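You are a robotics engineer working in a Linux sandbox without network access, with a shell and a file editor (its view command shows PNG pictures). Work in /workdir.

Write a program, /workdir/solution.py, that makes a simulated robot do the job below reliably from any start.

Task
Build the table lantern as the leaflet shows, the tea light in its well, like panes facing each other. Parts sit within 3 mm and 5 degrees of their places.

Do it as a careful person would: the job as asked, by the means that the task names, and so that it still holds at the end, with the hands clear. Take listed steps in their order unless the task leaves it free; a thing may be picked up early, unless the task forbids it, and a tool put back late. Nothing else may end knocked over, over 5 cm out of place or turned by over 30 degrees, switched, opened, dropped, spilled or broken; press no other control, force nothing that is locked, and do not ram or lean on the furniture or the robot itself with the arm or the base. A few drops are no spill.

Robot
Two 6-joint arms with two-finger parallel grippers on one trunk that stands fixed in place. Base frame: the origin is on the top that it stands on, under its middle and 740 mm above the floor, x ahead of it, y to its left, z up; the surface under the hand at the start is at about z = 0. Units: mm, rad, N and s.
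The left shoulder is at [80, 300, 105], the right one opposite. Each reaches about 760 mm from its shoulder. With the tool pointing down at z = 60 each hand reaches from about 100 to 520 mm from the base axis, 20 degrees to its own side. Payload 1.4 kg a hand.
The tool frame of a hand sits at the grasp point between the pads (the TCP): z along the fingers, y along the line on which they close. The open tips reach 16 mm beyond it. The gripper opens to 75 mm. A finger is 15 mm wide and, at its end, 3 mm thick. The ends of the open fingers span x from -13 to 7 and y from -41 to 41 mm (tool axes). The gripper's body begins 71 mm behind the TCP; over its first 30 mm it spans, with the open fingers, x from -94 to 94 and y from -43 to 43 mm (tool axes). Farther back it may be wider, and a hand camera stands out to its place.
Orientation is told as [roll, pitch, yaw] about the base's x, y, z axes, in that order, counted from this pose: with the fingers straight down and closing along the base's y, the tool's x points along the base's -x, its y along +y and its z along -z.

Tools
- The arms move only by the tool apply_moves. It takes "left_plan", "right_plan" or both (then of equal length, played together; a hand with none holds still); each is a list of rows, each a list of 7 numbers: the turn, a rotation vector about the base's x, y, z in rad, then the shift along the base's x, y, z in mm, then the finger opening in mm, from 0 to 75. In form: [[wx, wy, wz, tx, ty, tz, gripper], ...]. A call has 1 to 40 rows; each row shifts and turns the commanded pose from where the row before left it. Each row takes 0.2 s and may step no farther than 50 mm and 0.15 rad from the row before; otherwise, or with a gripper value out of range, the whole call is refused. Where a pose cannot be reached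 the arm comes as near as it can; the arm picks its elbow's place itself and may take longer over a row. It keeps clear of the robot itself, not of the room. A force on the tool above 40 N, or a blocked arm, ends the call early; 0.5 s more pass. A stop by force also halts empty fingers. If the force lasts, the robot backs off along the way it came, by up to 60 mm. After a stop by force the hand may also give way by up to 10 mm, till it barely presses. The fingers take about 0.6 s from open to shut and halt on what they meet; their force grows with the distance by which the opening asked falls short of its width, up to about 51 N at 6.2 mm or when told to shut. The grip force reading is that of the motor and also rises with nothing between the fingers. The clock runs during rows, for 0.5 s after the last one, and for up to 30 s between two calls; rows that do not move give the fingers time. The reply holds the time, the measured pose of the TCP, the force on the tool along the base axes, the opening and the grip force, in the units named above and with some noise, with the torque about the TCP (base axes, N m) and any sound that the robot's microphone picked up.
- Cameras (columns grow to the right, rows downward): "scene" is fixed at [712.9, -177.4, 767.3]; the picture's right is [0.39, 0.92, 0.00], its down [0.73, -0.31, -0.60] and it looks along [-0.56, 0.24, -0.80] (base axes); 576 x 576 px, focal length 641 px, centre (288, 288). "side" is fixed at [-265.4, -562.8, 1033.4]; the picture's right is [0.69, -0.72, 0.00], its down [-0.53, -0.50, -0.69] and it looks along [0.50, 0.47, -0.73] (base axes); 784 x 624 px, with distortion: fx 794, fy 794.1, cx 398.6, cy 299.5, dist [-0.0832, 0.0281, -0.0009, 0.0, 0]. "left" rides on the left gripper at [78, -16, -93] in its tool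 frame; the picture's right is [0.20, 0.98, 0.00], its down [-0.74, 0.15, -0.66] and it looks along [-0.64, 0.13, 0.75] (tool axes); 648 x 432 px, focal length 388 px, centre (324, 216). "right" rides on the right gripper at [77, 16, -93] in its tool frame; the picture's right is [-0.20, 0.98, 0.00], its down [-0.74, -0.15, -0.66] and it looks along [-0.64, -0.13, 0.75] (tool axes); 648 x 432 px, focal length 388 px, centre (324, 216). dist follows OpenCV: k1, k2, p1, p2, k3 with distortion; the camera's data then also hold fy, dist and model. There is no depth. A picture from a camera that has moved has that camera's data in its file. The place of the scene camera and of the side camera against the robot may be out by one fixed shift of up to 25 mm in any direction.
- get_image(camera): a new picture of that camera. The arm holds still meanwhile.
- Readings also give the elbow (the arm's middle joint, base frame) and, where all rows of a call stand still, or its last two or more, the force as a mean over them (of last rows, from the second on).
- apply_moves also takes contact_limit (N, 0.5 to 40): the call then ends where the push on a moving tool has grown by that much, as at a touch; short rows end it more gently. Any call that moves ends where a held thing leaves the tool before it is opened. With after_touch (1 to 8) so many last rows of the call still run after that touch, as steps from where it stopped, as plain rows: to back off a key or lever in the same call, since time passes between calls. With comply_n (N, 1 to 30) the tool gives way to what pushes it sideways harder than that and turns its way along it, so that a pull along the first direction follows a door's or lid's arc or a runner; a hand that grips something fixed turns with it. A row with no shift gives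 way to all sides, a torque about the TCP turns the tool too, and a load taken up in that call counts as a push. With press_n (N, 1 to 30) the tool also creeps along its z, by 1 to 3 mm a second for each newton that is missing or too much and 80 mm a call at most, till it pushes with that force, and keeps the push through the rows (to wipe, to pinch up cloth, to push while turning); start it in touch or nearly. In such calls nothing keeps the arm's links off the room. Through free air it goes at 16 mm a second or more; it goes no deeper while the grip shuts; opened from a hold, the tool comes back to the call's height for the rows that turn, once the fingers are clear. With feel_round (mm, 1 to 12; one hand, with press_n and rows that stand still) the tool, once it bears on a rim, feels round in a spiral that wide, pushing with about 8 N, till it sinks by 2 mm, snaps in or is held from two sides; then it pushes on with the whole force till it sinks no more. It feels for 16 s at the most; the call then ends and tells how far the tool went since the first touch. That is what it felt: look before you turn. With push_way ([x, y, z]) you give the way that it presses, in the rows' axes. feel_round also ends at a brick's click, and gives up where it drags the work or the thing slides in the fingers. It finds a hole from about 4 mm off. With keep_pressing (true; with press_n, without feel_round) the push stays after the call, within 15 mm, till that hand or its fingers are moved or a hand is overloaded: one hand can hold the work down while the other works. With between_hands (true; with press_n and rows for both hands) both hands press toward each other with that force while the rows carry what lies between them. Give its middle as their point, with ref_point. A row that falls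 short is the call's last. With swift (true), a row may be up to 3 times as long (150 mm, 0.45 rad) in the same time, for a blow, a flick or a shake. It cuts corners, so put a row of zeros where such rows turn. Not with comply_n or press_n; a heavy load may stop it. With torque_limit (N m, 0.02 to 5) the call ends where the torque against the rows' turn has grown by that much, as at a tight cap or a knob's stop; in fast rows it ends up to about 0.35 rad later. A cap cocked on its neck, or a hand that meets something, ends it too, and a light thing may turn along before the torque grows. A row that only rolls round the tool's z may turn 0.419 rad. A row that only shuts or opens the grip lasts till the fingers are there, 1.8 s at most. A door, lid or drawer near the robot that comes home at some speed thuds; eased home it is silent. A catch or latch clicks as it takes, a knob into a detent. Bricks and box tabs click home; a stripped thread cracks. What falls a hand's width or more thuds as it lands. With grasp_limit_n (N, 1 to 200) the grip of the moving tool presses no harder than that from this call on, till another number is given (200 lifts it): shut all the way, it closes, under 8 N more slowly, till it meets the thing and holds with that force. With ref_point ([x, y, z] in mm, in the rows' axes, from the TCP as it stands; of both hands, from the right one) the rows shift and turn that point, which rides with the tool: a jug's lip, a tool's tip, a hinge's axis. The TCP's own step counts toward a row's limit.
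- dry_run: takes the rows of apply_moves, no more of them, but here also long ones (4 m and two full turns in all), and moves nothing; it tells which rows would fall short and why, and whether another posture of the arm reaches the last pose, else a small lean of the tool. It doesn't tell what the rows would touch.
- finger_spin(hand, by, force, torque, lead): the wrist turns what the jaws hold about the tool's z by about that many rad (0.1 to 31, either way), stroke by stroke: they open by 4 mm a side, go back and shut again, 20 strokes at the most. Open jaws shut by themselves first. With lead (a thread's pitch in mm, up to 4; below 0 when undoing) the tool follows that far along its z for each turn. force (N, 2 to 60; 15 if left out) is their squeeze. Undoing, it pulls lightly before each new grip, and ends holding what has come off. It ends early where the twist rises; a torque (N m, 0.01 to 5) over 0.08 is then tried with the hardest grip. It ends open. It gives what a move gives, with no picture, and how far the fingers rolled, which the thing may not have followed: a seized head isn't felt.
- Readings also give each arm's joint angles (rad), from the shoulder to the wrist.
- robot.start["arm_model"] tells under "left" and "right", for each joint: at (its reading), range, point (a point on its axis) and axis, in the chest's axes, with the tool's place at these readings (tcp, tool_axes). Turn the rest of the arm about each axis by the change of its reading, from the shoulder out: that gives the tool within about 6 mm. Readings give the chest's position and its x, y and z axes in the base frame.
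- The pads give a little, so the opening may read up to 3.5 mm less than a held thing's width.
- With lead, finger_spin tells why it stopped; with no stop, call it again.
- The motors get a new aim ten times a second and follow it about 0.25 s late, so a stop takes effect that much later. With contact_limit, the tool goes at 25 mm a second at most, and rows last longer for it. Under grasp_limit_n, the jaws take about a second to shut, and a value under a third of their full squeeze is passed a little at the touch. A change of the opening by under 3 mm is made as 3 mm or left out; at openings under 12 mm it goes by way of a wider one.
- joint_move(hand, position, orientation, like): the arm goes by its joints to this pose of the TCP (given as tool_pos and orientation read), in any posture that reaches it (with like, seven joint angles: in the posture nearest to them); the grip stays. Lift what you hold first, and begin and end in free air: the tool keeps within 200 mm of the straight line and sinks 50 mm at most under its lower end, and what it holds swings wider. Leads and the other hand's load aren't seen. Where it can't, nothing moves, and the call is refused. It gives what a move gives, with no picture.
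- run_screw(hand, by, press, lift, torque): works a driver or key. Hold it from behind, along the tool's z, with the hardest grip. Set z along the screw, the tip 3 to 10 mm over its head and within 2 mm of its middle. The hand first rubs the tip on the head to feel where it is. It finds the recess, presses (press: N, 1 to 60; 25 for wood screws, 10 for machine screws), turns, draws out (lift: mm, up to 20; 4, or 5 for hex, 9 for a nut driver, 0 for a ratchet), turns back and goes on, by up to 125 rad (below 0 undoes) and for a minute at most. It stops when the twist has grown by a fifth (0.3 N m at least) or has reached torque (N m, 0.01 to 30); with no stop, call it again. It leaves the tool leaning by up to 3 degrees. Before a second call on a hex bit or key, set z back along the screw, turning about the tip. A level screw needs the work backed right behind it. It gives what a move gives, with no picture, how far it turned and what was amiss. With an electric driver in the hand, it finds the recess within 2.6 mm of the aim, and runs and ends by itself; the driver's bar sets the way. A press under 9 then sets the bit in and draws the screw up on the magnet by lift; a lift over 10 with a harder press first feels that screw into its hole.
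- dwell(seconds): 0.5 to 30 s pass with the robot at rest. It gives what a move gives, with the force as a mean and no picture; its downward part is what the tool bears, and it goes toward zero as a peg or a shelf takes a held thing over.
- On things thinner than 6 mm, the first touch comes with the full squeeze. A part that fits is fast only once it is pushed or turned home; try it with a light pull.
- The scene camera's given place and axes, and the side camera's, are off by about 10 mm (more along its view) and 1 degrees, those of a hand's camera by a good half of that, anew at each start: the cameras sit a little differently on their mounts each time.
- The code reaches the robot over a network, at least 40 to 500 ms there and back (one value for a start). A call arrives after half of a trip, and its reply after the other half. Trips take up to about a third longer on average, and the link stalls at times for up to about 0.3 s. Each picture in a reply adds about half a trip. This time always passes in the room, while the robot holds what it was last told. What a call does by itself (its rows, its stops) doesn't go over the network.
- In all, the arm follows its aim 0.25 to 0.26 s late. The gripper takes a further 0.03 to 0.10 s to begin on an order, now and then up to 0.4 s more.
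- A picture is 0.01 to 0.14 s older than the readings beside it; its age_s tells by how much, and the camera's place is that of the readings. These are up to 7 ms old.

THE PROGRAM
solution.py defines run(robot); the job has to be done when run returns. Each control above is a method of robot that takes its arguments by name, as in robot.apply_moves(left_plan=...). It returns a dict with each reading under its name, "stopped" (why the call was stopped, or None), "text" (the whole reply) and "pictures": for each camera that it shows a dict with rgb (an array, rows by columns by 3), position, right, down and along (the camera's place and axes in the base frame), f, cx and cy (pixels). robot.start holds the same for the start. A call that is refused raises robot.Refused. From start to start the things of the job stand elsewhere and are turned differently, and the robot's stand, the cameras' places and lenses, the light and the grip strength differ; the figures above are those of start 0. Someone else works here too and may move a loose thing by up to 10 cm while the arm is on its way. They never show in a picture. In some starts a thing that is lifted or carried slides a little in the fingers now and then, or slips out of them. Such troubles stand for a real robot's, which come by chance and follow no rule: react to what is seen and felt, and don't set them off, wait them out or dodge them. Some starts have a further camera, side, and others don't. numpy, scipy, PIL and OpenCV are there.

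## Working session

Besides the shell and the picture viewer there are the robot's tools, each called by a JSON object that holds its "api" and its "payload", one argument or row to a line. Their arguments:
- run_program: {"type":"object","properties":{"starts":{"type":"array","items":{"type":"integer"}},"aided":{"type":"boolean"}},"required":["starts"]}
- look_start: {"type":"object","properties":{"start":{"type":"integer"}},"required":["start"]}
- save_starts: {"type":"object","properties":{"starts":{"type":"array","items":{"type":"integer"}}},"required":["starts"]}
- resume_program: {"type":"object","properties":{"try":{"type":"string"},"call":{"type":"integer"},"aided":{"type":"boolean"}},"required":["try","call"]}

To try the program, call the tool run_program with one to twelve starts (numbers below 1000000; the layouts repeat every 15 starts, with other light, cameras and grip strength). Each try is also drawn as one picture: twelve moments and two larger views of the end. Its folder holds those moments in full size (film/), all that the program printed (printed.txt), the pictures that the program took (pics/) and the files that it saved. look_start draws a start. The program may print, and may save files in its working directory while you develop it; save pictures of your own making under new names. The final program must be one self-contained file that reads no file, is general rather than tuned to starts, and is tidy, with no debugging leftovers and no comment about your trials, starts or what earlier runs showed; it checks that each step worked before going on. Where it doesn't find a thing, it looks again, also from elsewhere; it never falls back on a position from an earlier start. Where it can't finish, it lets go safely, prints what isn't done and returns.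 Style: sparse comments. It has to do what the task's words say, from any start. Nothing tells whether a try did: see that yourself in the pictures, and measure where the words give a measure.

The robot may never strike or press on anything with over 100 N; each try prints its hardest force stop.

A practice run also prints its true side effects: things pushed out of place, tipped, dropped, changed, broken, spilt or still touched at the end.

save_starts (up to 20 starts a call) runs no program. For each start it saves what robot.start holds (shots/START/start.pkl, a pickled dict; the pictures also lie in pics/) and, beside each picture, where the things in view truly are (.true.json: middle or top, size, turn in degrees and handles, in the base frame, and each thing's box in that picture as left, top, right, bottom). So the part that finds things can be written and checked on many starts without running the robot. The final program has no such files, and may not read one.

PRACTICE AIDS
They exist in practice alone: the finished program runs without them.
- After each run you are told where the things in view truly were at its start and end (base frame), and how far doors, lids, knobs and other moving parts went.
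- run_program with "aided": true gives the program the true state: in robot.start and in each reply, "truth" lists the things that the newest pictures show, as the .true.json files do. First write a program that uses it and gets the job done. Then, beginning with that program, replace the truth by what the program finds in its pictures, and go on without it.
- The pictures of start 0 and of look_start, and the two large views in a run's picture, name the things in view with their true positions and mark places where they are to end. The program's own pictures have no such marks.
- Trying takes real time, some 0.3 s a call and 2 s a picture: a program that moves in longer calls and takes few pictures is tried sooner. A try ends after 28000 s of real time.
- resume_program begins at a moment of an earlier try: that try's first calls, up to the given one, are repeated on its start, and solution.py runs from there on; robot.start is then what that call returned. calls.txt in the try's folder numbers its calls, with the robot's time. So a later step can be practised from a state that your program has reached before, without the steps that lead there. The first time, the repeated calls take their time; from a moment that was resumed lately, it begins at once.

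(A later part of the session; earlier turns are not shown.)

```bash
cd /workdir/dev && wc -l src/*.py && cat src/a_geom.py src/b_shape.py src/c_parts.py
```

```text
  103 src/a_geom.py
   92 src/b_shape.py
  207 src/c_parts.py
  206 src/d_match.py
  135 src/e_belief.py
  222 src/f_arm.py
   92 src/g_space.py
  165 src/h_view.py
  156 src/i_world.py
   87 src/j_build.py
  264 src/k_build.py
 1729 total
"""Builds the table lantern: tea light, four posts, star panes, heart panes, top frame, roof.

The hand cameras match 3D edge models of the parts. One Kalman filter holds the poses of all parts
and the errors of both arms, and every part is steered into its seat from that estimate.
"""
import contextlib
import functools
import itertools

import cv2
import numpy as np
from scipy.linalg import block_diag
from scipy.spatial import ConvexHull
from scipy.spatial.distance import cdist
from scipy.spatial.transform import Rotation

HANDS = ("left", "right")
JOINTS = [0, 1, 3, 4, 5, 6]
DOWN = np.diag([-1.0, 1.0, -1.0])
DEG = np.pi / 180
RNG = np.random.default_rng(0)
norm = np.linalg.norm


class Failed(Exception):
    """A step could not be done."""


class BadHold(Failed):
    """The part has to be put down and taken anew."""


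# ---------------------------------------------------------------- poses

def rot(v):
    return Rotation.from_rotvec(v).as_matrix()


def rotvec(R):
    return Rotation.from_matrix(R).as_rotvec()


def pose(R, p):
    T = np.zeros(R.shape[:-2] + (4, 4))
    T[..., :3, :3], T[..., :3, 3], T[..., 3, 3] = R, p, 1
    return T


def place(x=0.0, y=0.0, z=0.0, yaw=0.0):
    return pose(rot([0, 0, yaw]), [x, y, z])


def inv(T):
    return pose(T[:3, :3].T, -T[:3, :3].T @ T[:3, 3])


def apply(T, P):
    return np.asarray(P) @ T[:3, :3].T + T[:3, 3]


def nudge(v):
    """Pose of a small motion [rotation vector, shift]."""
    return pose(rot(v[:3]), v[3:])


def between(A, B):
    """Motion from A to B in A's axes."""
    D = inv(A) @ B
    return np.r_[rotvec(D[:3, :3]), D[:3, 3]]


def distance(A, B):
    """How far two poses are apart, a turn counted by the way of a point 150 mm out."""
    way = between(A, B)
    return max(norm(way[3:]), 150 * norm(way[:3]))


def adjoint(T):
    R = T[:3, :3]
    return np.block([[R, np.zeros((3, 3))], [np.cross(T[:3, 3], R.T).T, R]])


def yaw_of(T):
    return np.arctan2(T[1, 0], T[0, 0])


def tilt_of(T):
    return np.arccos(np.clip(T[2, 2], -1, 1))


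def tool_axes(heading, lean, roll=0.0):
    return Rotation.from_euler("ZYZ", np.stack([heading, -lean, roll], -1)).as_matrix() @ DOWN


def spread(turn, shift):
    """Covariance of a pose from standard deviations in degrees and mm."""
    return np.diag(np.r_[np.ones(3) * turn * DEG, np.ones(3) * shift] ** 2)


def ramp(x, low, high):
    return np.clip((x - low) / (high - low), 0, 1)


# ---------------------------------------------------------------- shapes

CREASE, RIM, OUTLINE, PRINT = range(4)
STUFFS = ["wood", "yellow", "red", "blue", "white", "dark"]
UP = np.array([0.0, 0.0, 1.0])
CORNERS = np.array([[1.0, 1.0], [-1.0, 1.0], [-1.0, -1.0], [1.0, -1.0]])


class Shape:
    """Convex solids that hide things, and edges to match. A RIM has a dark hollow beside its first face."""

    def __init__(self, stuff):
        self.stuff = stuff
        self.solids, self.edges = [], []

    def solid(self, points):
        points = np.asarray(points, float)
        planes = np.unique(ConvexHull(points).equations.round(5), axis=0)
        middle = (points.min(0) + points.max(0)) / 2
        self.solids.append((planes, middle, norm(points - middle, axis=1).max(), points))

    def edge(self, a, b, first, second, kind=CREASE, stuff=None):
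        """Seen from outside, the first face lies to the left of the way from a to b."""
        self.edges.append(np.r_[a, b, first, second, kind, STUFFS.index(stuff or self.stuff)])

    def loft(self, rings, solid=True, stuff=None, foot=True):
        """A body through counter-clockwise rings, given from the bottom up."""
        rings = np.array(rings)
        ahead = np.roll(rings, -1, 1)
        sides = np.cross((ahead - rings)[:-1], rings[1:] - rings[:-1])
        sides /= norm(sides, axis=2, keepdims=True)
        caps = np.tile(UP, (1, rings.shape[1], 1))
        faces = np.concatenate([-caps, sides, caps])
        for k, i in np.ndindex(rings.shape[:2]):
            lines = [(rings[k, i], ahead[k, i], faces[k + 1, i], faces[k, i])] if k or foot else []
            if k < len(sides):
                lines.append((rings[k, i], rings[k + 1, i], sides[k, i - 1], sides[k, i]))
            for a, b, first, second in lines:
                self.edge(a, b, first, second, OUTLINE if first @ second > 0.8 else CREASE, stuff)
        if solid:
            self.solid(rings.reshape(-1, 3))

    def hollow(self, outline, kind=RIM, up=1):
        for a, b in zip(outline, np.roll(outline, -1, 0)):
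            wall = np.cross(UP, b - a) / norm(b - a)
            self.edge(*((b, a) if up > 0 else (a, b)), UP * up, wall, kind)

    def done(self, blocks=None):
        """Adds boxes to keep clear of, and balls that stand for the shape while it is carried."""
        self.edges = np.array(self.edges)
        self.points = np.vstack([s[3] for s in self.solids])
        self.middle = (self.points.min(0) + self.points.max(0)) / 2
        blocks = [np.array(b, float) for b in blocks or [s[3] for s in self.solids]]
        self.boxes = [((b.min(0) + b.max(0)) / 2, np.ptp(b, axis=0) / 2) for b in blocks]
        centres = np.vstack([middle + lattice(np.maximum(half - 7, 0), 19) for middle, half in self.boxes])
        self.balls = np.c_[centres, np.full(len(centres), 10.0)]
        return self

    def hides(self, eye, P, grow=0.0):
        """Which points lie behind this shape as seen from the eye, all in the shape's axes."""
        hidden = np.zeros(len(P), bool)
        rays = P - eye
        length = (rays * rays).sum(1)
        for planes, middle, radius, _ in self.solids:
            t = np.clip(rays @ (middle - eye) / length, 0, 1)
            near = np.flatnonzero(~hidden & (norm(eye + rays * t[:, None] - middle, axis=1) < radius + 2 * abs(grow)))
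            if len(near):
                rate = rays[near] @ planes[:, :3].T
                rate[np.abs(rate) < 1e-9] = 1e-9
                t = (grow - planes[:, :3] @ eye - planes[:, 3]) / rate
                hidden[near] = np.where(rate < 0, t, 0).max(1, initial=0) < np.where(rate > 0, t, 1).min(1, initial=1)
        return hidden


def lattice(half, spacing):
    lines = [np.linspace(-h, h, int(np.ceil(2 * h / spacing)) + 1) if h > 2 else [0.0] for h in half]
    return np.array(list(itertools.product(*lines)))


def square(half, z, at=(0, 0), radius=0.0):
    xy = CORNERS * (np.asarray(half) - radius)
    if radius:
        turns = (np.arange(4)[:, None] + np.linspace(0, 1, 4)) * np.pi / 2
        xy = (xy[:, None] + radius * np.stack([np.cos(turns), np.sin(turns)], -1)).reshape(-1, 2)
    return np.c_[xy + at, np.full(len(xy), z)]


def circle(radius, z, count=24):
    turns = np.arange(count) * 2 * np.pi / count
    return np.c_[radius * np.cos(turns), radius * np.sin(turns), np.full(count, z)]


# ---------------------------------------------------------------- the kit, in mm

PITCH = 52.0
BASE_TOP = 20.0
WELL_DEPTH = 4.0
POST_LENGTH = 132.0
TENON = 11.0
SHOULDER = BASE_TOP + POST_LENGTH - 2 * TENON
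FRAME_HEIGHT = 16.0
PLUG = 8.0


def slab(half, low, high):
    return [square(half, z, radius=4) for z in (low, high)]


def base_shape():
    shape = Shape("wood")
    shape.loft(slab(66, 2.2, BASE_TOP))
    for corner in CORNERS:
        shape.hollow(square(5.25, BASE_TOP, corner * PITCH))
    shape.hollow(circle(19.8, BASE_TOP))
    return shape.done()


def holder_shape(half, height):
    shape = Shape("wood")
    shape.loft(slab(half, 2.1, height))
    return shape.done()


def frame_shape():
    shape = Shape("wood")
    outside = slab(66, 0, FRAME_HEIGHT)
    shape.loft(outside, solid=False)
    for z, up in ((0, -1), (FRAME_HEIGHT, 1)):
        shape.hollow(square(40, z), CREASE, up)
        for corner in CORNERS:
            shape.hollow(square(5.5, z, corner * PITCH), RIM, up)
    for k in range(4):
        bar = np.vstack([np.roll(outside[0], -4 * k - 1, 0)[:6], np.roll(square(40, 0), -k, 0)[:2]])
        shape.solid(np.vstack([bar, bar + UP * FRAME_HEIGHT]))
    return shape.done()


def post_shape():
    """A square core with pointed ends and four ribs; the grooves between them flare at both ends."""
    shape = Shape("wood")
    low, high, groove = TENON, POST_LENGTH - TENON, 1.82
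    shape.loft([square(3, 0), square(5, 3), square(5, POST_LENGTH - 3), square(3, POST_LENGTH)])
    levels = (low, 3.5), (low + 3, groove), (high - 3, groove), (high, 3.5)
    rib = [(x, y, z) for z, side in levels for x in (side, 9) for y in (side, 9)]
    X, Y = np.eye(3)[:2]
    lines = [((9, 9, low), (9, 9, high), X, Y, CREASE),
             ((9, groove, high - 3), (9, groove, low + 3), X, -Y, RIM),
             ((groove, 9, low + 3), (groove, 9, high - 3), Y, -X, RIM),
             ((9, 3.5, low), (9, 9, low), X, -UP, CREASE), ((9, 9, low), (3.5, 9, low), Y, -UP, CREASE),
             ((9, 3.5, high), (9, 9, high), UP, X, CREASE), ((9, 9, high), (3.5, 9, high), UP, Y, CREASE)]
    for k in range(4):
        T = place(yaw=k * np.pi / 2)
        shape.solid(apply(T, rib))
        for *vectors, kind in lines:
            shape.edge(*apply(T, vectors), kind)
    return shape.done([[(-9, -9, low), (9, 9, high)], [(-5, -5, 0), (5, 5, POST_LENGTH)]])


def pane_shape(stuff, figure):
    shape = Shape(stuff)
    shape.loft([square((46, 1.5), 0), square((46, 1.5), 108)])
    for side in (-1, 1):
        outline = np.c_[figure[:, 0] * side, np.full(len(figure), 1.5 * side), figure[:, 1]]
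        for a, b in zip(outline, np.roll(outline, -1, 0)):
            shape.edge(a, b, [0, side, 0], [0, side, 0], PRINT)
    return shape.done()


def star_figure():
    turns, radii = np.pi / 2 + np.arange(10) * np.pi / 5, np.tile([34.0, 14.3], 5)
    return np.c_[radii * np.cos(turns), 56.4 + radii * np.sin(turns)]


def heart_figure():
    turns = np.linspace(-32, 151, 10) * DEG
    lobe = np.c_[14.85 + 17 * np.cos(turns), 66.6 + 17 * np.sin(turns)]
    return np.vstack([[0, 25.0], lobe, lobe[-2::-1] * [-1, 1]])


def light_shape():
    shape = Shape("white")
    shape.loft([circle(19, 0.3), circle(19, 16.5)])
    shape.solid(np.vstack([circle(3, 16, 8), circle(5, 25, 8), circle(1, 37, 8)]))
    return shape.done()


def roof_shape():
    shape = Shape("blue")
    shape.loft([square(60, PLUG), square(60, 12.2), square(14, 32.2)])
    shape.loft([circle(r, z, 20) for r, z in ((11, 32.2), (13, 38.5), (13, 54), (11.5, 56))], stuff="wood")
    shape.solid(np.vstack([square(37, 0), square(39, PLUG)]))
    return shape.done()


PAD = np.array([-2.0, 0.0, 10.0])


def grasp(point, lean, heading=0.0):
    """The tool's pose that puts the pads at a point of a part; angles in degrees."""
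    R = tool_axes(heading * DEG, lean * DEG)
    return pose(R, point - R @ PAD)


def over(height, lean):
    """The height of the pads when the fingertips end at the given one."""
    return height + 6 * np.cos(lean * DEG) + 8 * abs(np.sin(lean * DEG))


class Kind:
    """A sort of part: how it looks, how it may lie on the table and how it is held.

    turns: how many turns about its z look alike; grasps: pairs of a cost and a tool pose.
    """

    def __init__(self, name, shape, turns, rests=(0,), width=0, opening=0, force=0, grasps=()):
        self.name, self.shape = name, shape
        self.width, self.opening, self.force = width, opening, force
        self.turns = np.array([place(yaw=2 * np.pi * k / turns) for k in range(turns)])
        self.costs, self.grasps = np.array([g[0] for g in grasps]), np.array([g[1] for g in grasps])
        tipped = [nudge([angle * DEG, 0, 0, 0, 0, 0]) @ place(*-shape.middle) for angle in rests]
        self.rests = [place(z=-apply(T, shape.points)[:, 2].min()) @ T if tilt_of(T) else place() for T in tipped]

    def fills(self, gap):
        return max(self.width - 4.5, 0.3 * self.width) < gap < self.width + 3

    def is_firm(self, hold):
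        return apply(hold, PAD)[2] < self.shape.points[:, 2].max() - 4


PANE_GRASPS = [(abs(x) / 150 + abs(depth - 24) / 60 + lean / 150, grasp((x, 0, 108 - depth), lean))
               for lean in range(18, 90, 6) for depth in (13, 19, 27, 42) for x in (-32, -18, -6, 5, 16, 27)]
BASE = Kind("base", base_shape(), 4)
POST_HOLDER = Kind("post holder", holder_shape(60, 22), 4)
PANE_HOLDER = Kind("pane holder", holder_shape((60, 95), 24), 2)
LIGHT = Kind("tea light", light_shape(), 24, (0,), 38, 62, 20,
             [(abs(lean - 10) / 40, grasp((0, 0, over(WELL_DEPTH + 1.5, lean)), lean)) for lean in range(0, 50, 10)])
POST = Kind("post", post_shape(), 4, (90,), 18, 42, 35,
            [(abs(z - 88) / 80 + abs(lean - 25) / 50, grasp((0, 0, z), lean))
             for lean in range(15, 130, 10) for z in (45, 70, 88, 104)])
STAR = Kind("star pane", pane_shape("yellow", star_figure()), 2, (90,), 3, 26, 35, PANE_GRASPS)
HEART = Kind("heart pane", pane_shape("red", heart_figure()), 2, (90,), 3, 26, 35, PANE_GRASPS)
FRAME = Kind("top frame", frame_shape(), 4, (0,), 26, 50, 50,
             [(abs(x) / 50 + lean / 60, grasp((x, y, over(2, lean)), lean))
              for lean in range(5, 60, 7) for x in (-18, 0, 18) for y in (-53, 53)])
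ROOF = Kind("roof", roof_shape(), 4, (0,), 26, 54, 50,
            [(lean / 60, grasp((0, 0, over(37, lean)), lean, heading))
             for lean in range(5, 60, 7) for heading in range(0, 90, 15)])


# ---------------------------------------------------------------- the gripper, in tool axes

FINGER = np.array([[-48, 2.2, -31.4], [-18, 0.13, 1.53], [-5, 0.08, 15.76], [5.64, 0.11, 15.78],
                   [6, 2.82, 15.92], [6.2, 7.56, -11.46], [6.25, 23.6, -50]])


def on_finger(points, side, gap):
    return (np.asarray(points, float) + [0, gap / 2, 0]) * [1, side, 1]


def finger_outline(gap):
    shape = Shape("dark")
    for side in (-1, 1):
        line = on_finger(FINGER, side, gap)[::-side]
        for a, b in zip(line, line[1:]):
            shape.edge(a, b, [1, 0, 0], [-1, 0, 0], OUTLINE)
    shape.solid(np.vstack([square((43, 56), z, (-44, 0)) for z in (-101, -71)]))
    return shape.done()


@functools.cache
def hand_shape(gap, camera=None):
    shape = Shape("dark")
    knuckle = [(6.2, 0.8, -11.5), (6.2, 7.6, -11.5), (-30, 0.8, -11.5), (-30, 5, -11.5)]
    tip = [(x, y, 15.9) for x in (-5, 6) for y in (0, 2.8)]
    root = [(6.3, 25, -53), (6.3, 26, -67), (6.3, 4, -67), (-10, 26, -75), (-88, 4, -75), (-88, 26, -75)]
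    for side in (-1, 1):
        shape.solid(on_finger(tip + knuckle, side, gap))
        shape.solid(on_finger(root + knuckle, side, gap))
    shape.solid(np.vstack([square((44, 56 + gap / 2), z, (-43, 0)) for z in (-101, -63)]))
    if camera:
        shape.solid(np.vstack([square(36, z, (-44, 0)) for z in (-260, -101)]))
        shape.solid(np.vstack([lattice((20, 20, 20), 40) + camera, [(-20, 0, -135)]]))
    return shape.done()


@functools.cache
def hand_balls(gap, camera):
    """Balls (centre, radius) that fill the gripper and its camera."""
    balls = [(-44, 0, -125, 34), (camera[0] + 8, camera[1], camera[2] - 8, 24)]
    balls += [(x, camera[1] / 2, -122, 14) for x in (0, 25, 50)]
    for side in (-1, 1):
        for z, radius in ((14, 2.2), (9.5, 2.6), (4, 3.2), (-3, 4), (-12, 5.2), (-24, 8), (-40, 12), (-58, 16)):
            far = min(-5, -19 + 0.9 * z) + radius * 0.7
            for x in np.linspace(far, 6.5 - radius * 0.8, int((6 - far) / (2 * radius)) + 2):
                balls.append((x, side * (gap / 2 + radius * 0.9), z, radius))
        balls += [(x, side * y, -87, 20) for x in (-15, -44, -73) for y in (14, 28 + gap / 4, 41 + gap / 2)]
    return np.array(balls, float)
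```

```bash
cd /workdir/dev && cat src/d_match.py src/e_belief.py
```

```text
# ---------------------------------------------------------------- pictures

TABLE_COLOUR = np.array([100, 115, 84], np.float32)


def likeness(colours, stuff, pale=0.0):
    """How much each colour looks like a material, from 0 to 1; pale allows for shade and gloss."""
    r, g, b = np.moveaxis(np.asarray(colours, np.float32) + 5, -1, 0)
    warm, deep = np.log(r / g), np.log(g / b)
    if stuff == "table":
        return ramp(-warm, 0.0, 0.08) * ramp(deep, 0.0, 0.1)
    if stuff == "wood":
        return ramp(warm + pale, 0.03, 0.14) * ramp(deep + pale, 0.12, 0.26)
    if stuff == "yellow":
        return ramp(warm + pale, 0.03, 0.14) * ramp(deep + 7 * pale, 0.6, 0.85)
    if stuff == "red":
        return ramp(warm - deep + 2 * pale, 0.05, 0.25) * ramp(warm + 1.5 * pale, 0.15, 0.3)
    if stuff == "blue":
        return ramp(1.5 * pale - deep, 0.05, 0.2) * ramp(1.5 * pale - warm, 0.05, 0.2)
    if stuff == "white":
        return ramp(warm + pale / 3, -0.08, 0.0) * ramp(-deep, -0.5, -0.36) * ramp(g, 50, 85)
    return ramp(-np.abs(deep - warm), -0.36, -0.2) * ramp(-g, -150, -110) * ramp(-warm, -0.36, -0.26)


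class Picture:
    def __init__(self, data):
        self.f = data["f"]
        self.centre = np.array([data["cx"], data["cy"]]) - 0.5
        axes = np.array([data["right"], data["down"], data["along"]]).T
        self.told = pose(Rotation.from_matrix(axes).as_matrix(), data["position"])
        self.rgb = cv2.GaussianBlur(np.asarray(data["rgb"], np.float32), (0, 0), 0.6)
        self.size = np.array(self.rgb.shape[1::-1])

    def table_colours(self):
        colours = self.rgb[::12, ::12].reshape(-1, 3)
        r, g, b = colours.T
        return colours[(r < 1.02 * g) & (b < 0.9 * g) & (g > 40)]

    def project(self, P):
        return self.f * P[..., :2] / np.maximum(P[..., 2:], 1.0) + self.centre

    def shows(self, P, border=3):
        uv = self.project(P)
        return (P[..., 2] > 15) & (uv > border).all(-1) & (uv < self.size - 1 - border).all(-1)

    def at(self, uv):
        flat = uv.reshape(len(uv), -1, 2).astype(np.float32)
        colours = cv2.remap(self.rgb, flat, None, cv2.INTER_LINEAR, borderMode=cv2.BORDER_REPLICATE)
        return colours.reshape(uv.shape[:-1] + (3,))


class Stretches:
    """The visible edges of a shape at a pose in the camera's axes, cut into short stretches."""

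    def __init__(self, picture, shape, T, blockers, step=12.0):
        eye = inv(T)[:3, 3]
        E = shape.edges
        to_eye = eye - (E[:, :3] + E[:, 3:6]) / 2
        facing = np.einsum("nkj,nj->kn", E[:, 6:12].reshape(-1, 2, 3), to_eye) / norm(to_eye, axis=1)
        (first, second), frontal = facing > 0, facing[0] > 0.3
        glancing = (facing.max(0) < 0.18) & (E[:, 12] == CREASE)
        use = np.flatnonzero(np.choose(E[:, 12].astype(int), [first | second, frontal, first ^ second, frontal]))
        way = E[use, 3:6] - E[use, :3]
        pixels = norm(np.cross(way, to_eye[use]), axis=1) / (to_eye[use] ** 2).sum(1) * picture.f
        counts = np.clip(np.round(pixels / step), 1, 24).astype(int)
        index, parts = np.repeat(use, counts), np.repeat(counts, counts)
        order = np.arange(len(index)) - np.repeat(np.cumsum(counts) - counts, counts)
        way = np.repeat(way, counts, 0) / parts[:, None]
        P = E[index, :3] + way * (order[:, None] + 0.5)
        C = apply(T, P)
        along = picture.project(apply(T, P + way / 2)) - picture.project(apply(T, P - way / 2))
        length = norm(along, axis=1)
        keep = np.flatnonzero(picture.shows(C, 5) & (length > 2.5))
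        keep = keep[~shape.hides(eye, P[keep], -0.12)]
        for other, U, grow in blockers:
            keep = keep[~other.hides(inv(U)[:3, 3], apply(inv(U), C[keep]), grow)]
        uv = picture.project(C)
        along /= np.maximum(length, 1e-6)[:, None]
        out = np.c_[-along[:, 1], along[:, 0]] * np.where(first[index], 1, -1)[:, None]
        kind = np.where((first ^ second)[index] & (E[index, 12] != RIM), OUTLINE, E[index, 12])

        # A crease right beside another edge can't be told from it.
        gap = uv[keep][None] - uv[keep][:, None]
        beside = ((np.abs((gap * out[keep][:, None]).sum(2)) < 3.5) & (norm(gap, axis=2) < step)
                  & (np.abs(along[keep] @ along[keep].T) > 0.98) & (index[keep][None] != index[keep][:, None]))
        keep = keep[~(beside.any(1) & (kind[keep] == CREASE))]

        self.picture = picture
        self.P, self.uv, self.along, self.out = P[keep], uv[keep], along[keep], out[keep]
        self.length, self.kind, self.index = length[keep], kind[keep], index[keep]
        self.stuff = E[self.index, 13].astype(int)
        faint = (self.kind == CREASE) | glancing[self.index]
        self.worth = np.sqrt(np.minimum(self.length / step, 1)) * np.where(faint, 0.4, 1.0)

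    def slopes(self, T):
        """Offsets of the stretches along their normals at pose T, and how they change with a nudge."""
        C = apply(T, self.P)
        across = np.c_[self.out, -(self.out * C[:, :2]).sum(1) / C[:, 2]] * (self.picture.f / C[:, 2:])
        across = across @ T[:3, :3]
        return ((self.picture.project(C) - self.uv) * self.out).sum(1), np.c_[np.cross(self.P, across), across]

    def search(self, reach, most=6):
        """The likeliest colour steps on each normal: their offsets and weights."""
        span = int(reach.max()) + 4
        offsets = np.arange(-span, span + 1.0)
        sideways = np.linspace(-0.33, 0.33, 5) * np.minimum(self.length, 14)[:, None]
        uv = (self.uv[:, None, None] + self.out[:, None, None] * offsets[:, None, None]
              + (self.along[:, None] * sideways[..., None])[:, None])
        profile = self.picture.at(uv).mean(2)
        change = profile[:, 2:] - profile[:, :-2]
        steep = norm(change, axis=2)
        before, mid, after = steep[:, 1:-3], steep[:, 2:-2], steep[:, 3:-1]
        inner, outer = (profile[:, :-6] + profile[:, 1:-5] * 3) / 4, (profile[:, 6:] + profile[:, 5:-1] * 3) / 4
        contrast = mid / (norm(profile[:, 3:-3], axis=2) + 40)
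        weight = contrast ** 2 / (contrast ** 2 + 0.05 ** 2) * (0.7 + 0.3 * ramp(contrast, 0.05, 0.25))
        inside, outside = np.zeros_like(weight), np.zeros_like(weight)
        kind = self.kind[:, None]
        for s in np.unique(self.stuff):
            rows = self.stuff == s
            inside[rows] = likeness(inner[rows], STUFFS[s], 0.1)
            outside[rows] = likeness(outer[rows], STUFFS[s], 0.1 * (kind[rows] == CREASE))
        darker = change[:, 2:-2].sum(2) < 0
        weight *= (0.1 + 0.9 * inside) * np.select(
            [kind == RIM, kind == CREASE, kind == PRINT],
            [darker * (1 - 0.7 * likeness(outer, "table") * ramp(outer[..., 1], 60, 90)), 0.1 + 0.9 * outside,
             change[:, 2:-2, 2] > 0], 1 - 0.3 * outside)
        weight *= (mid >= before) & (mid > after) & (np.abs(offsets[3:-3]) <= reach[:, None])
        where = offsets[3:-3] + np.clip((after - before) / np.maximum(2 * (2 * mid - before - after), 1e-6), -0.5, 0.5)
        best = np.argsort(-weight, axis=1)[:, :most]
        self.found, self.weight = np.take_along_axis(where, best, 1), np.take_along_axis(weight, best, 1)

    def pull(self, offsets, width):
        """For given offsets: how well each stretch is borne out, and the way to its colour step."""
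        miss = self.found - offsets[..., None]
        fit = self.weight * np.exp(-0.5 * (miss / width) ** 2)
        best = fit.argmax(-1)[..., None]
        return np.take_along_axis(fit, best, -1)[..., 0], np.take_along_axis(miss, best, -1)[..., 0]


class Match:
    """The pose of a shape in a picture, near a guess with a given covariance."""

    def __init__(self, picture, shape, guess, cov, blockers=(), tries=240):
        self.T, self.support, self.share, self.size = guess, 0.0, 0.0, 0.0
        self.guess, self.stiff = guess, np.linalg.inv(cov)
        for stage in range(4):
            edges = Stretches(picture, shape, self.T, blockers)
            self.size = edges.worth.sum()
            if len(edges.P) < 6:
                self.support = self.share = 0.0
                return
            J = edges.slopes(self.T)[1]
            sigma = np.sqrt(np.einsum("ni,ij,nj->n", J, cov, J))
            edges.search(np.clip(3 * sigma + 3, 4, (45, 12, 4, 4)[stage]), 6 if stage < 2 else 3)
            before = self.T
            if stage < 2:
                self.T = self.T @ nudge(self.best_draw(edges, J, cov, tries // (1 + stage)))
            self.settle(edges)
            if stage and np.abs(J @ between(before, self.T)).max() < 1:
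                break

    def score(self):
        return self.support - 0.35 * self.size

    def best_draw(self, edges, J, cov, tries):
        """Draws poses that each meet a few colour steps exactly and keeps the best supported one."""
        home = between(self.T, self.guess)
        x, S = np.tile(home, (tries, 1)), np.tile(cov, (tries, 1, 1))
        odds = edges.weight[:, 0] * edges.worth / np.sqrt(np.bincount(edges.index)[edges.index]) + 1e-9
        for i in RNG.choice(len(J), (12, tries), p=odds / odds.sum()):
            gain = np.einsum("hij,hj->hi", S, J[i])
            var = (gain * J[i]).sum(1) + 0.5
            miss = edges.found[i] - (J[i] * x).sum(1)[:, None]
            chance = np.cumsum(edges.weight[i] ** 2 * np.exp(-0.4 * miss ** 2 / var[:, None]), 1)
            pick = (chance < (RNG.random(tries) * (chance[:, -1] + 0.03))[:, None]).sum(1)
            gain *= (pick < miss.shape[1])[:, None]
            x += gain * (miss[np.arange(tries), pick % miss.shape[1]] / var)[:, None]
            S -= gain[:, :, None] * gain[:, None] / var[:, None, None]
        x[0] = 0

        def merit(x, width):
            return edges.pull(x @ J.T, width)[0] @ edges.worth - 0.3 * (((x - home) @ self.stiff) * (x - home)).sum(1)

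        x = x[np.argsort(-merit(x, 1.8))[:16]]
        for width in (2.5, 1.8, 1.2, 1.0):
            fit, miss = edges.pull(x @ J.T, width)
            fit = fit * edges.worth * 2
            A = (J.T * fit[:, None]) @ J + self.stiff
            x += np.linalg.solve(A, ((fit * miss) @ J - (x - home) @ self.stiff)[..., None])[..., 0]
        return x[merit(x, 0.9).argmax()]

    def settle(self, edges):
        # Stretches of one edge share their error, so a long edge counts less than its length.
        trust = edges.worth / (0.3 ** 2 + 0.15 ** 2 * np.bincount(edges.index)[edges.index])
        for width in (1.3, 1.0, 0.8, 0.8):
            offsets, J = edges.slopes(self.T)
            fit, miss = edges.pull(offsets, width)
            self.info = (J.T * fit * trust) @ J
            drive = (fit * trust * miss) @ J
            step = np.linalg.solve(self.info + self.stiff, drive + self.stiff @ between(self.T, self.guess))
            self.T, self.drive = self.T @ nudge(step), drive - self.info @ step
        self.edges, self.fit, self.miss = edges, fit, miss
        self.support = fit @ edges.worth
        self.share = self.support / self.size


# ---------------------------------------------------------------- the estimate

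LIFT = 32.0
HOVER = 20.0


class Unknown:
    """A pose or a vector whose error the filter tracks."""

    def __init__(self, belief, value, cov):
        self.belief, self.value = belief, value
        self.span = slice(len(belief.cov), len(belief.cov) + len(cov))
        belief.cov = block_diag(belief.cov, cov)
        belief.unknowns.append(self)
        self.prior = cov

    def shift(self, step):
        self.value = self.value @ nudge(step) if self.value.ndim == 2 else self.value + step

    def loosen(self, cov):
        self.belief.cov[self.span, self.span] += cov

    def fade(self, keep, cov):
        """Keeps only a share of what was known, and fills up with the given uncertainty."""
        self.belief.cov[self.span] *= keep
        self.belief.cov[:, self.span] *= keep
        self.loosen(cov * (1 - keep ** 2))

    def reset(self, value, cov):
        self.value, self.prior = value, cov
        self.fade(0, cov)


class Belief:
    def __init__(self):
        self.cov, self.unknowns = np.zeros((0, 0)), []

    def fuse(self, H, info, drive):
        """Takes in a measurement of H times the errors, given in information form."""
        cross = self.cov @ H.T
        gain = cross @ np.linalg.inv(np.eye(len(H)) + info @ H @ cross)
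        self.cov -= gain @ info @ cross.T
        self.cov = (self.cov + self.cov.T) / 2
        step = gain @ drive
        for unknown in self.unknowns:
            unknown.shift(step[unknown.span])


class Body:
    """Something that rides on a parent (the table if None) at an uncertain offset."""

    def __init__(self, belief, parent, offset, cov):
        self.belief, self.parent, self.offset = belief, parent, Unknown(belief, offset, cov)

    def pose(self):
        return self.parent.pose() @ self.offset.value if self.parent else self.offset.value

    def slope(self):
        if self.parent:
            H = adjoint(inv(self.offset.value)) @ self.parent.slope()
        else:
            H = np.zeros((6, len(self.belief.cov)))
        H[:, self.offset.span] += np.eye(6)
        return H

    def seen_from(self, other):
        """The pose in the other's axes, and how it depends on the errors."""
        T = inv(other.pose()) @ self.pose()
        return T, self.slope() - adjoint(inv(T)) @ other.slope()

    def move_to(self, parent):
        self.offset.value, H = self.seen_from(parent) if parent else (self.pose(), self.slope())
        self.parent = parent
        F = np.eye(len(self.belief.cov))
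        F[self.offset.span] = H
        self.belief.cov = F @ self.belief.cov @ F.T


class Seat:
    """A place for a part on a body, or on the table if None; mouth: how high above it the part is free."""

    def __init__(self, body, offset, mouth):
        self.body, self.offset, self.mouth = body, offset, mouth

    def pose(self):
        return self.body.pose() @ self.offset if self.body else self.offset

    def jolt(self, share):
        if self.body:
            self.body.offset.loosen(self.body.unrest * share ** 2)

    def turned_like(self, part):
        return max(self.pose() @ part.kind.turns, key=lambda T: (T * part.pose())[:3, :3].sum())

    def offset_of(self, part):
        """How far the foot of a part is beside its way in, and how high above the seat."""
        points, T, U = part.kind.shape.points, part.pose(), self.turned_like(part)
        foot = np.zeros((1, 3)) if part.kind is LIGHT else points[points[:, 2] < 1]
        return norm((apply(T, foot) - apply(U, foot))[:, :2], axis=1).max(), (T - U)[2, 3]

    def way_out(self, part):
        return max(self.mouth + HOVER, LIFT) - self.offset_of(part)[1]

    def holds(self, part):
        D, middle = inv(self.turned_like(part)) @ part.pose(), part.kind.shape.middle
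        angle = tilt_of(D) if part.kind is LIGHT else norm(rotvec(D[:3, :3]))
        return norm(apply(D, middle) - middle) < 2.5 and angle < 4 * DEG


class Part(Body):
    """seat: its last place; unrest: how far it may have shifted unseen; lost: the last good look didn't show it;
    unsure: it has shifted in the fingers, as only that hand has seen; tried: the arms and grasps used so far.
    """

    def __init__(self, belief, kind, seat=Seat(None, place(z=-500), 0), cov=spread(1, 1)):
        super().__init__(belief, seat.body, seat.offset, cov)
        self.kind, self.seat, self.unrest, self.lost = kind, seat, 2 * cov, seat.body is None
        self.done, self.unsure, self.misses, self.votes, self.tried = False, False, 0, 0.0, []

    def middle(self):
        return apply(self.pose(), self.kind.shape.middle)

    def points(self):
        return apply(self.pose(), self.kind.shape.points)

    def root(self):
        return self.parent if isinstance(self.parent, Part) else self

    def held(self):
        return self.root().parent is not None

    def missing(self):
        return self.lost or self.root().lost
```

```bash
cd /workdir/dev && cat src/f_arm.py src/g_space.py
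```

```text
# ---------------------------------------------------------------- arms

def read_pose(reply, side):
    return pose(Rotation.from_euler("xyz", reply[side + "_orientation"]).as_matrix() @ DOWN, reply[side + "_tool_pos"])


class Chain:
    """The nominal kinematics of an arm."""

    AXES = (2, 1, 1, 1, 0, 2)

    def __init__(self, model, chest):
        points, axes = np.array(model["point"])[JOINTS] + chest, np.array(model["axis"])[JOINTS]
        tool = pose(Rotation.from_matrix(np.transpose(model["tool_axes"])).as_matrix(), np.add(model["tcp"], chest))
        wrist = points[5] + axes[5] * ((points[4] - points[5]) @ axes[5])
        self.foot = np.r_[points[0, :2], 0]
        self.lengths = norm([points[2] - points[1], points[3] - points[2], wrist - points[3]], axis=1)
        self.shoulder = np.array([norm(points[1, :2] - points[0, :2]), 0, points[1, 2]])
        self.links = [self.foot, self.shoulder, *np.outer(self.lengths, UP), np.zeros(3)]
        self.reach = -apply(inv(tool), wrist)
        q = self.solve(tool)
        signs = np.sign([F[:3, k] @ axis for F, k, axis in zip(self.frames(q), self.AXES, axes)])
        room = (np.array(model["range"])[JOINTS] - np.array(model["at"])[JOINTS, None]) * signs[:, None]
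        self.low, self.high = q + room.min(1), q + room.max(1)

    def frames(self, q):
        """The poses of the six links and the tool, for any stack of joint angles."""
        T, out = np.eye(4), []
        for j, k in enumerate(self.AXES):
            S = np.broadcast_to(place(*self.links[j]), q.shape[:-1] + (4, 4)).copy()
            a, b = (k + 1) % 3, (k + 2) % 3
            S[..., a, a] = S[..., b, b] = np.cos(q[..., j])
            S[..., b, a] = np.sin(q[..., j])
            S[..., a, b] = -S[..., b, a]
            T = T @ S
            out.append(T)
        return out + [T @ place(*self.reach)]

    def tool(self, q):
        return self.frames(q)[-1]

    def solve(self, T):
        upper, fore, drop = self.lengths
        x, y, z = np.moveaxis(T[..., :3, 3] - T[..., :3, :3] @ self.reach - self.foot, -1, 0)
        turn = np.arctan2(y, x)
        c, s = np.cos(turn)[..., None], np.sin(turn)[..., None]
        ahead, across = c * T[..., 0, :3] + s * T[..., 1, :3], c * T[..., 1, :3] - s * T[..., 0, :3]
        pitch = np.arctan2(ahead[..., 2], T[..., 2, 2]) % (2 * np.pi)
        r, z = np.hypot(x, y) - self.shoulder[0] - drop * np.sin(pitch), z - self.shoulder[2] - drop * np.cos(pitch)
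        elbow = np.arccos(np.clip((r * r + z * z - upper ** 2 - fore ** 2) / (2 * upper * fore), -1, 1))
        lift = np.arctan2(r, z) - np.arctan2(fore * np.sin(elbow), upper + fore * np.cos(elbow))
        return np.stack([turn, lift, elbow, pitch - lift - elbow, -np.arcsin(np.clip(across[..., 2], -1, 1)),
                         np.arctan2(across[..., 0], across[..., 1])], -1)

    def room(self, q):
        """The angle left to the nearest joint limit or singular posture."""
        limits = np.minimum(q - self.low, self.high - q).min(-1)
        return np.minimum(limits, np.minimum(0.4 * (q[..., 2] - 0.25), 0.7 * (1.35 - np.abs(q[..., 4]))))

    def jacobian(self, q):
        *links, T = self.frames(q)
        axes = np.array([F[:3, k] for F, k in zip(links, self.AXES)])
        levers = T[:3, 3] - np.array([F[:3, 3] for F in links])
        return np.vstack([(axes @ T[:3, :3]).T, (np.cross(axes, levers) @ T[:3, :3]).T])


# Per joint, in degrees: zero error, gain error, sag and play; their usual size and their spread.
JOINT_ERROR = np.array([[0] * 6, [0] * 6, [0, 0.3, 0.4, 2.9, 0, 0], [0.14, 0.04, 0.02, 0.02, 0.1, 0.04]])
JOINT_DOUBT = np.array([[0.7, 0.7, 0.7, 2.8, 2.8, 2.8], [0.2] * 6, [0.01, 0.2, 0.3, 2, 0.01, 0.01], [0.05] * 6])
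STICK = np.array([4, 9, 4, 4, 5, 5]) * 1e-3
LEVER = np.array([400, 400, 330, 240, 200, 170.0])
WOBBLE = spread(0.12, 0.5)
OPEN = 75.0
LINK_BALLS = [np.array(balls, float) for balls in (
    [(0, 0, 35, 50), (20, 0, 105, 48)],
    [(0, 0, z, 40) for z in np.linspace(60, 264, 5)],
    [(58 * t - 58, 0, 14 + 238 * t, 38) for t in np.linspace(0, 0.8, 5)],
    [(0, 0, 0, 48), (0, 0, 74, 44), (-65, 0, 74, 42), (-50, 0, 30, 40)])]


def stride(way):
    """About how far the hand travels for a change of the joint angles."""
    return norm(way * LEVER, axis=-1)


def carry(F, balls):
    """Balls (centre, radius) that ride on a pose, or on a stack of poses."""
    centres = balls[:, :3] @ np.swapaxes(F[..., :3, :3], -1, -2) + F[..., None, :3, 3]
    return np.concatenate([centres, np.broadcast_to(balls[:, 3:], centres.shape[:-1] + (1,))], -1)


class Arm:
    """An arm with its errors: where the hand truly is for the joint angles that the motors read."""

    def __init__(self, robot, belief, side):
        self.robot, self.side = robot, side
        self.chain = Chain(robot.start["arm_model"][side], robot.start["chest position"])
        self.command = read_pose(robot.start, side)
        self.q = self.first_q = self.chain.solve(self.command)
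        self.play = np.zeros(6)
        self.gap = self.opening = float(np.clip(robot.start[side + "_finger_gap"], 0, OPEN))
        self.stand = Body(belief, None, place(*self.chain.foot), spread(0.8, (9, 9, 6)))
        self.joints = Unknown(belief, JOINT_ERROR.ravel() * DEG, np.diag((JOINT_DOUBT.ravel() * DEG) ** 2))
        self.hand = Body(belief, Body(belief, self, place(z=-1), spread(0.3, 1.2)), place(), WOBBLE)
        self.plate = np.array([[*self.chain.foot + (0, y, 10), 58] for y in (-100, -50, 50, 100)])
        self.lens = Picture(robot.start["pictures"][side])
        self.greens = TABLE_COLOUR[None]
        self.mount = inv(self.command) @ self.lens.told
        self.camera = Body(belief, self.hand, self.mount, spread(0.5, (4, 4, 7)))

    def terms(self, q):
        moments = np.zeros_like(q)
        weights = np.sin(np.cumsum(q[..., 1:4], -1)) * [1.22, 0.69, 0.165]
        moments[..., 3:0:-1] = np.cumsum(weights[..., ::-1], -1)
        return np.stack(np.broadcast_arrays(1.0, q - self.first_q, moments, -self.play), -2)

    def bias(self, q):
        return (self.terms(q) * self.joints.value.reshape(4, 6)).sum(-2)

    def origin(self):
        return self.stand.pose() @ place(*-self.chain.foot)

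    def tip(self):
        return self.hand.parent.offset.value @ self.hand.offset.value

    def pose(self):
        return self.origin() @ self.chain.tool(self.q + self.bias(self.q))

    def slope(self):
        H = adjoint(inv(self.pose()) @ self.stand.pose()) @ self.stand.slope()
        J = self.chain.jacobian(self.q + self.bias(self.q))
        H[:, self.joints.span] = np.hstack([J * term for term in self.terms(self.q)])
        return H

    def solve(self, T):
        """The readings at which the hand truly has this pose."""
        true = self.chain.solve(inv(self.origin()) @ T @ inv(self.tip()))
        return true - self.bias(true - self.bias(true))

    def posture(self, q):
        """The balls that fill the links, and the pose of the hand."""
        origin = self.origin()
        frames = [origin @ F for F in self.chain.frames(q + self.bias(q))]
        return np.concatenate([carry(F, b) for F, b in zip(frames, LINK_BALLS)], -2), frames[-1] @ self.tip()

    def gripper(self, gap):
        return hand_balls(round(gap), tuple(self.mount[:3, 3]))

    def sense(self, reading, aims=()):
        """Takes in a new reading; the aims on the way tell on which side of its play each joint lies."""
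        travelled = 0.0
        for aim, slack in [(aim, 2 * STICK) for aim in aims] + [(self.chain.solve(reading), 0)]:
            way = np.clip(self.q, aim - slack, aim + slack) - self.q
            self.q, self.play = self.q + way, np.clip(self.play + way / 0.002, -1, 1)
            travelled += stride(way)
        self.unsettle(np.exp(-travelled / 120))

    def unsettle(self, keep):
        self.hand.offset.value = nudge(between(place(), self.hand.offset.value) * keep)
        self.hand.offset.fade(keep, WOBBLE)

    def picture(self):
        picture = Picture(self.robot.get_image(camera=self.side)["pictures"][self.side])
        if len(self.greens) == 1:
            self.mount = inv(read_pose(self.robot.dwell(seconds=0.5), self.side)) @ picture.told
        self.sense(picture.told @ inv(self.mount))
        # The table top serves as the reference that takes out this camera's colour cast.
        self.greens = np.vstack([self.greens, picture.table_colours()])[-8000:]
        picture.rgb *= TABLE_COLOUR / np.median(self.greens, 0)
        return picture

    def send(self, aims, **options):
        """Commands these joint angles in turn."""
        rows = []
        for T in self.chain.tool(np.clip(aims, self.chain.low + 0.002, self.chain.high - 0.002)):
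            turn, shift = rotvec(T[:3, :3] @ self.command[:3, :3].T), (T - self.command)[:3, 3]
            count = int(max(norm(turn) / 0.14, norm(shift) / 45)) + 1
            rows += [np.r_[turn / count, shift / count, self.opening].round(6).tolist()] * count
            self.command = T
        for first in range(0, len(rows), 40):
            reply = self.robot.apply_moves(**{self.side + "_plan": rows[first:first + 40]}, **options)
            reading, self.gap = read_pose(reply, self.side), reply[self.side + "_finger_gap"]
            trouble = reply["stopped"] or next((key for key in reply if "out of reach" in key), None)
            if trouble:
                self.sense(reading)
                self.command = reading
                raise Failed(f"the {self.side} arm stopped: {trouble}")
        self.sense(reading, aims)

    def lead(self):
        return self.chain.solve(self.command) - self.q

    def true_up(self):
        """In free air a joint trails its command by its friction. More than that is an error in the record of it."""
        excess = self.lead() - self.play * STICK
        self.command = self.chain.tool(self.q + self.lead() - excess * (1 if np.abs(excess).max() > 0.05 else 0.15))

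    def fingers(self, opening, **options):
        if opening != self.opening:
            self.opening = opening
            self.send([self.q + self.lead()] * 2, **options)

    def relax(self):
        """Takes the lead out of the command, so that the hand neither pushes nor creeps."""
        self.send([self.q + np.clip(self.lead(), -STICK, STICK) / 4])

    def line(self, start, goal, step):
        way = between(start, goal)
        rows = int(np.ceil(max(norm(way[3:]), 250 * norm(way[:3]), 0.01) / step))
        return self.solve(np.array([start @ nudge(way * t) for t in np.linspace(0, 1, rows + 1)]))

    def glide(self, goal, step=6.0):
        """Moves the hand straight to a pose, each joint led by its friction. That also bounds the push."""
        path = self.line(self.hand.pose(), goal, step)
        if self.chain.room(path[1:]).min() < min(-0.01, self.chain.room(self.q) - 0.01):
            raise Failed(f"the {self.side} arm can't reach that far")
        way = np.diff(path, axis=0)
        sign, lead = np.sign(way), self.lead()
        ahead = sign * np.clip(sign * lead, 0.7 * STICK, 2.5 * STICK)
        self.send(path[1:] + np.where(np.abs(way) * len(way) > 6e-4, ahead, np.clip(lead, -STICK, STICK) / 2))


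# ---------------------------------------------------------------- free space

MARGIN = 20.0
MAST = np.array([(0, 0, 20, 58)] + [(-10, 0, z, 46) for z in range(70, 700, 50)], float)


def steps(a, b, length):
    return np.linspace(a, b, int(stride(b - a) / length) + 2)


class Space:
    """What an arm has to keep clear of. hand: balls that ride on it; floor: the least height for the hand."""

    def __init__(self, arm, hand, boxes, balls, floor):
        self.arm, self.hand, self.balls = arm, hand, balls
        self.floor = min(floor, (carry(arm.hand.pose(), hand) @ [0, 0, 1, -1]).min() - MARGIN - 5)
        poses = np.array([inv(T) for T, _ in boxes], np.float32)
        self.axes, self.shifts = poses[:, :3, :3].transpose(1, 2, 0), poses[:, :3, 3].T[:, None]
        self.halves = np.array([half for _, half in boxes], np.float32).T[:, None]

    def clearance(self, Q, fingers=0.0):
        """The least distance for each posture; the fingers count as so much farther away."""
        links, T = self.arm.posture(Q)
        hand = carry(T, self.hand)
        hand[:, self.hand[:, 3] < 6, 3] -= fingers
        moving = np.concatenate([links[:, 3:], hand], 1)
        P = moving[..., :3].reshape(-1, 3).astype(np.float32)
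        to_boxes = np.sqrt((np.maximum(np.abs(P @ self.axes + self.shifts) - self.halves, 0) ** 2).sum(0).min(1))
        to_balls = (cdist(P, self.balls[:, :3]) - self.balls[:, 3]).min(1)
        around = np.minimum(np.minimum(to_boxes, to_balls), P[:, 2]).reshape(len(Q), -1) - moving[..., 3]
        bulk, trunk = hand[:, self.hand[:, 3] > 9, None], links[:, None, :7]
        own = norm(bulk[..., :3] - trunk[..., :3], axis=3) - bulk[..., 3] - trunk[..., 3] + 8
        return np.min([around.min(1), own.min((1, 2)), (hand[..., 2] - hand[..., 3]).min(1) - self.floor,
                       300 * self.arm.chain.room(Q)], 0)

    def route(self, start, goal):
        """Joint angles to pass on a free way, from two random trees; None if there is none."""
        ends = np.array([start, goal])
        tight = self.clearance(ends) - 2

        def reach(a, b):
            Q = steps(a, b, 12)
            need = np.minimum((tight + 0.2 * stride(Q[:, None] - ends)).min(1), MARGIN)
            for first in range(1, len(Q), 12):
                blocked = np.flatnonzero(self.clearance(Q[first:first + 12]) < need[first:first + 12])
                if len(blocked):
                    return Q[first + blocked[0] - 1], False
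            return b, True

        def grow(tree, target):
            branch = tree[stride(np.array([branch[-1] for branch in tree]) - target).argmin()]
            end, arrived = reach(branch[-1], target)
            tree.append(branch + [end])
            return arrived

        trees = [[start]], [[goal]]
        for k in range(700):
            if grow(trees[k % 2], trees[1 - k % 2][-1][-1]):
                path = trees[0][-1] + trees[1][-1][-2::-1]
                break
            above = place(*RNG.normal([0, 0, 70], [30, 30, 40])) @ self.arm.posture(ends[k % 2])[1]
            anywhere = RNG.normal(start + (goal - start) * RNG.random(), 0.25 + k / 1000)
            target = RNG.normal(self.arm.solve(above), 0.1) if RNG.random() < 0.5 else anywhere
            grow(trees[k % 2], np.clip(target, self.arm.chain.low + 0.1, self.arm.chain.high - 0.1))
        else:
            return None
        for _ in range(50 if len(path) > 2 else 0):
            i, j = np.sort(RNG.choice(len(path) - 1, 2, replace=False))
            a, b = (path[k] + (path[k + 1] - path[k]) * RNG.random() for k in (i, j))
            if reach(a, b)[1]:
                path = path[:i + 1] + [a, b] + path[j + 1:]
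        return path

    def travel(self, goal, short=0.0):
        """Goes there, or to so far short of it, on a free way: slowly near things and at both ends."""
        free = self.arm.chain.room(goal) > 0 and self.clearance(goal[None], fingers=9)[0] > -5
        path = self.route(self.arm.q, goal) if free else None
        if path is None:
            raise Failed(f"no free way for the {self.arm.side} arm")
        Q = np.vstack([steps(a, b, 8) for a, b in zip(path, path[1:])])
        lengths = stride(np.diff(Q, axis=0, prepend=Q[:1]))
        gone = np.cumsum(lengths)
        if gone[-1] < short + 12:
            return
        Q, lengths, gone = (values[gone <= gone[-1] - short] for values in (Q, lengths, gone))
        pace = np.minimum(np.clip(self.clearance(Q), 10, 34), 6 + 3 * np.sqrt(np.minimum(gone, gone[-1] - gone)))
        time = np.cumsum(lengths / pace)
        ticks = np.linspace(0, time[-1], int(time[-1]) + 2)[1:]
        self.arm.send(np.transpose([np.interp(ticks, time, angles) for angles in Q.T]))
        self.arm.true_up()
```

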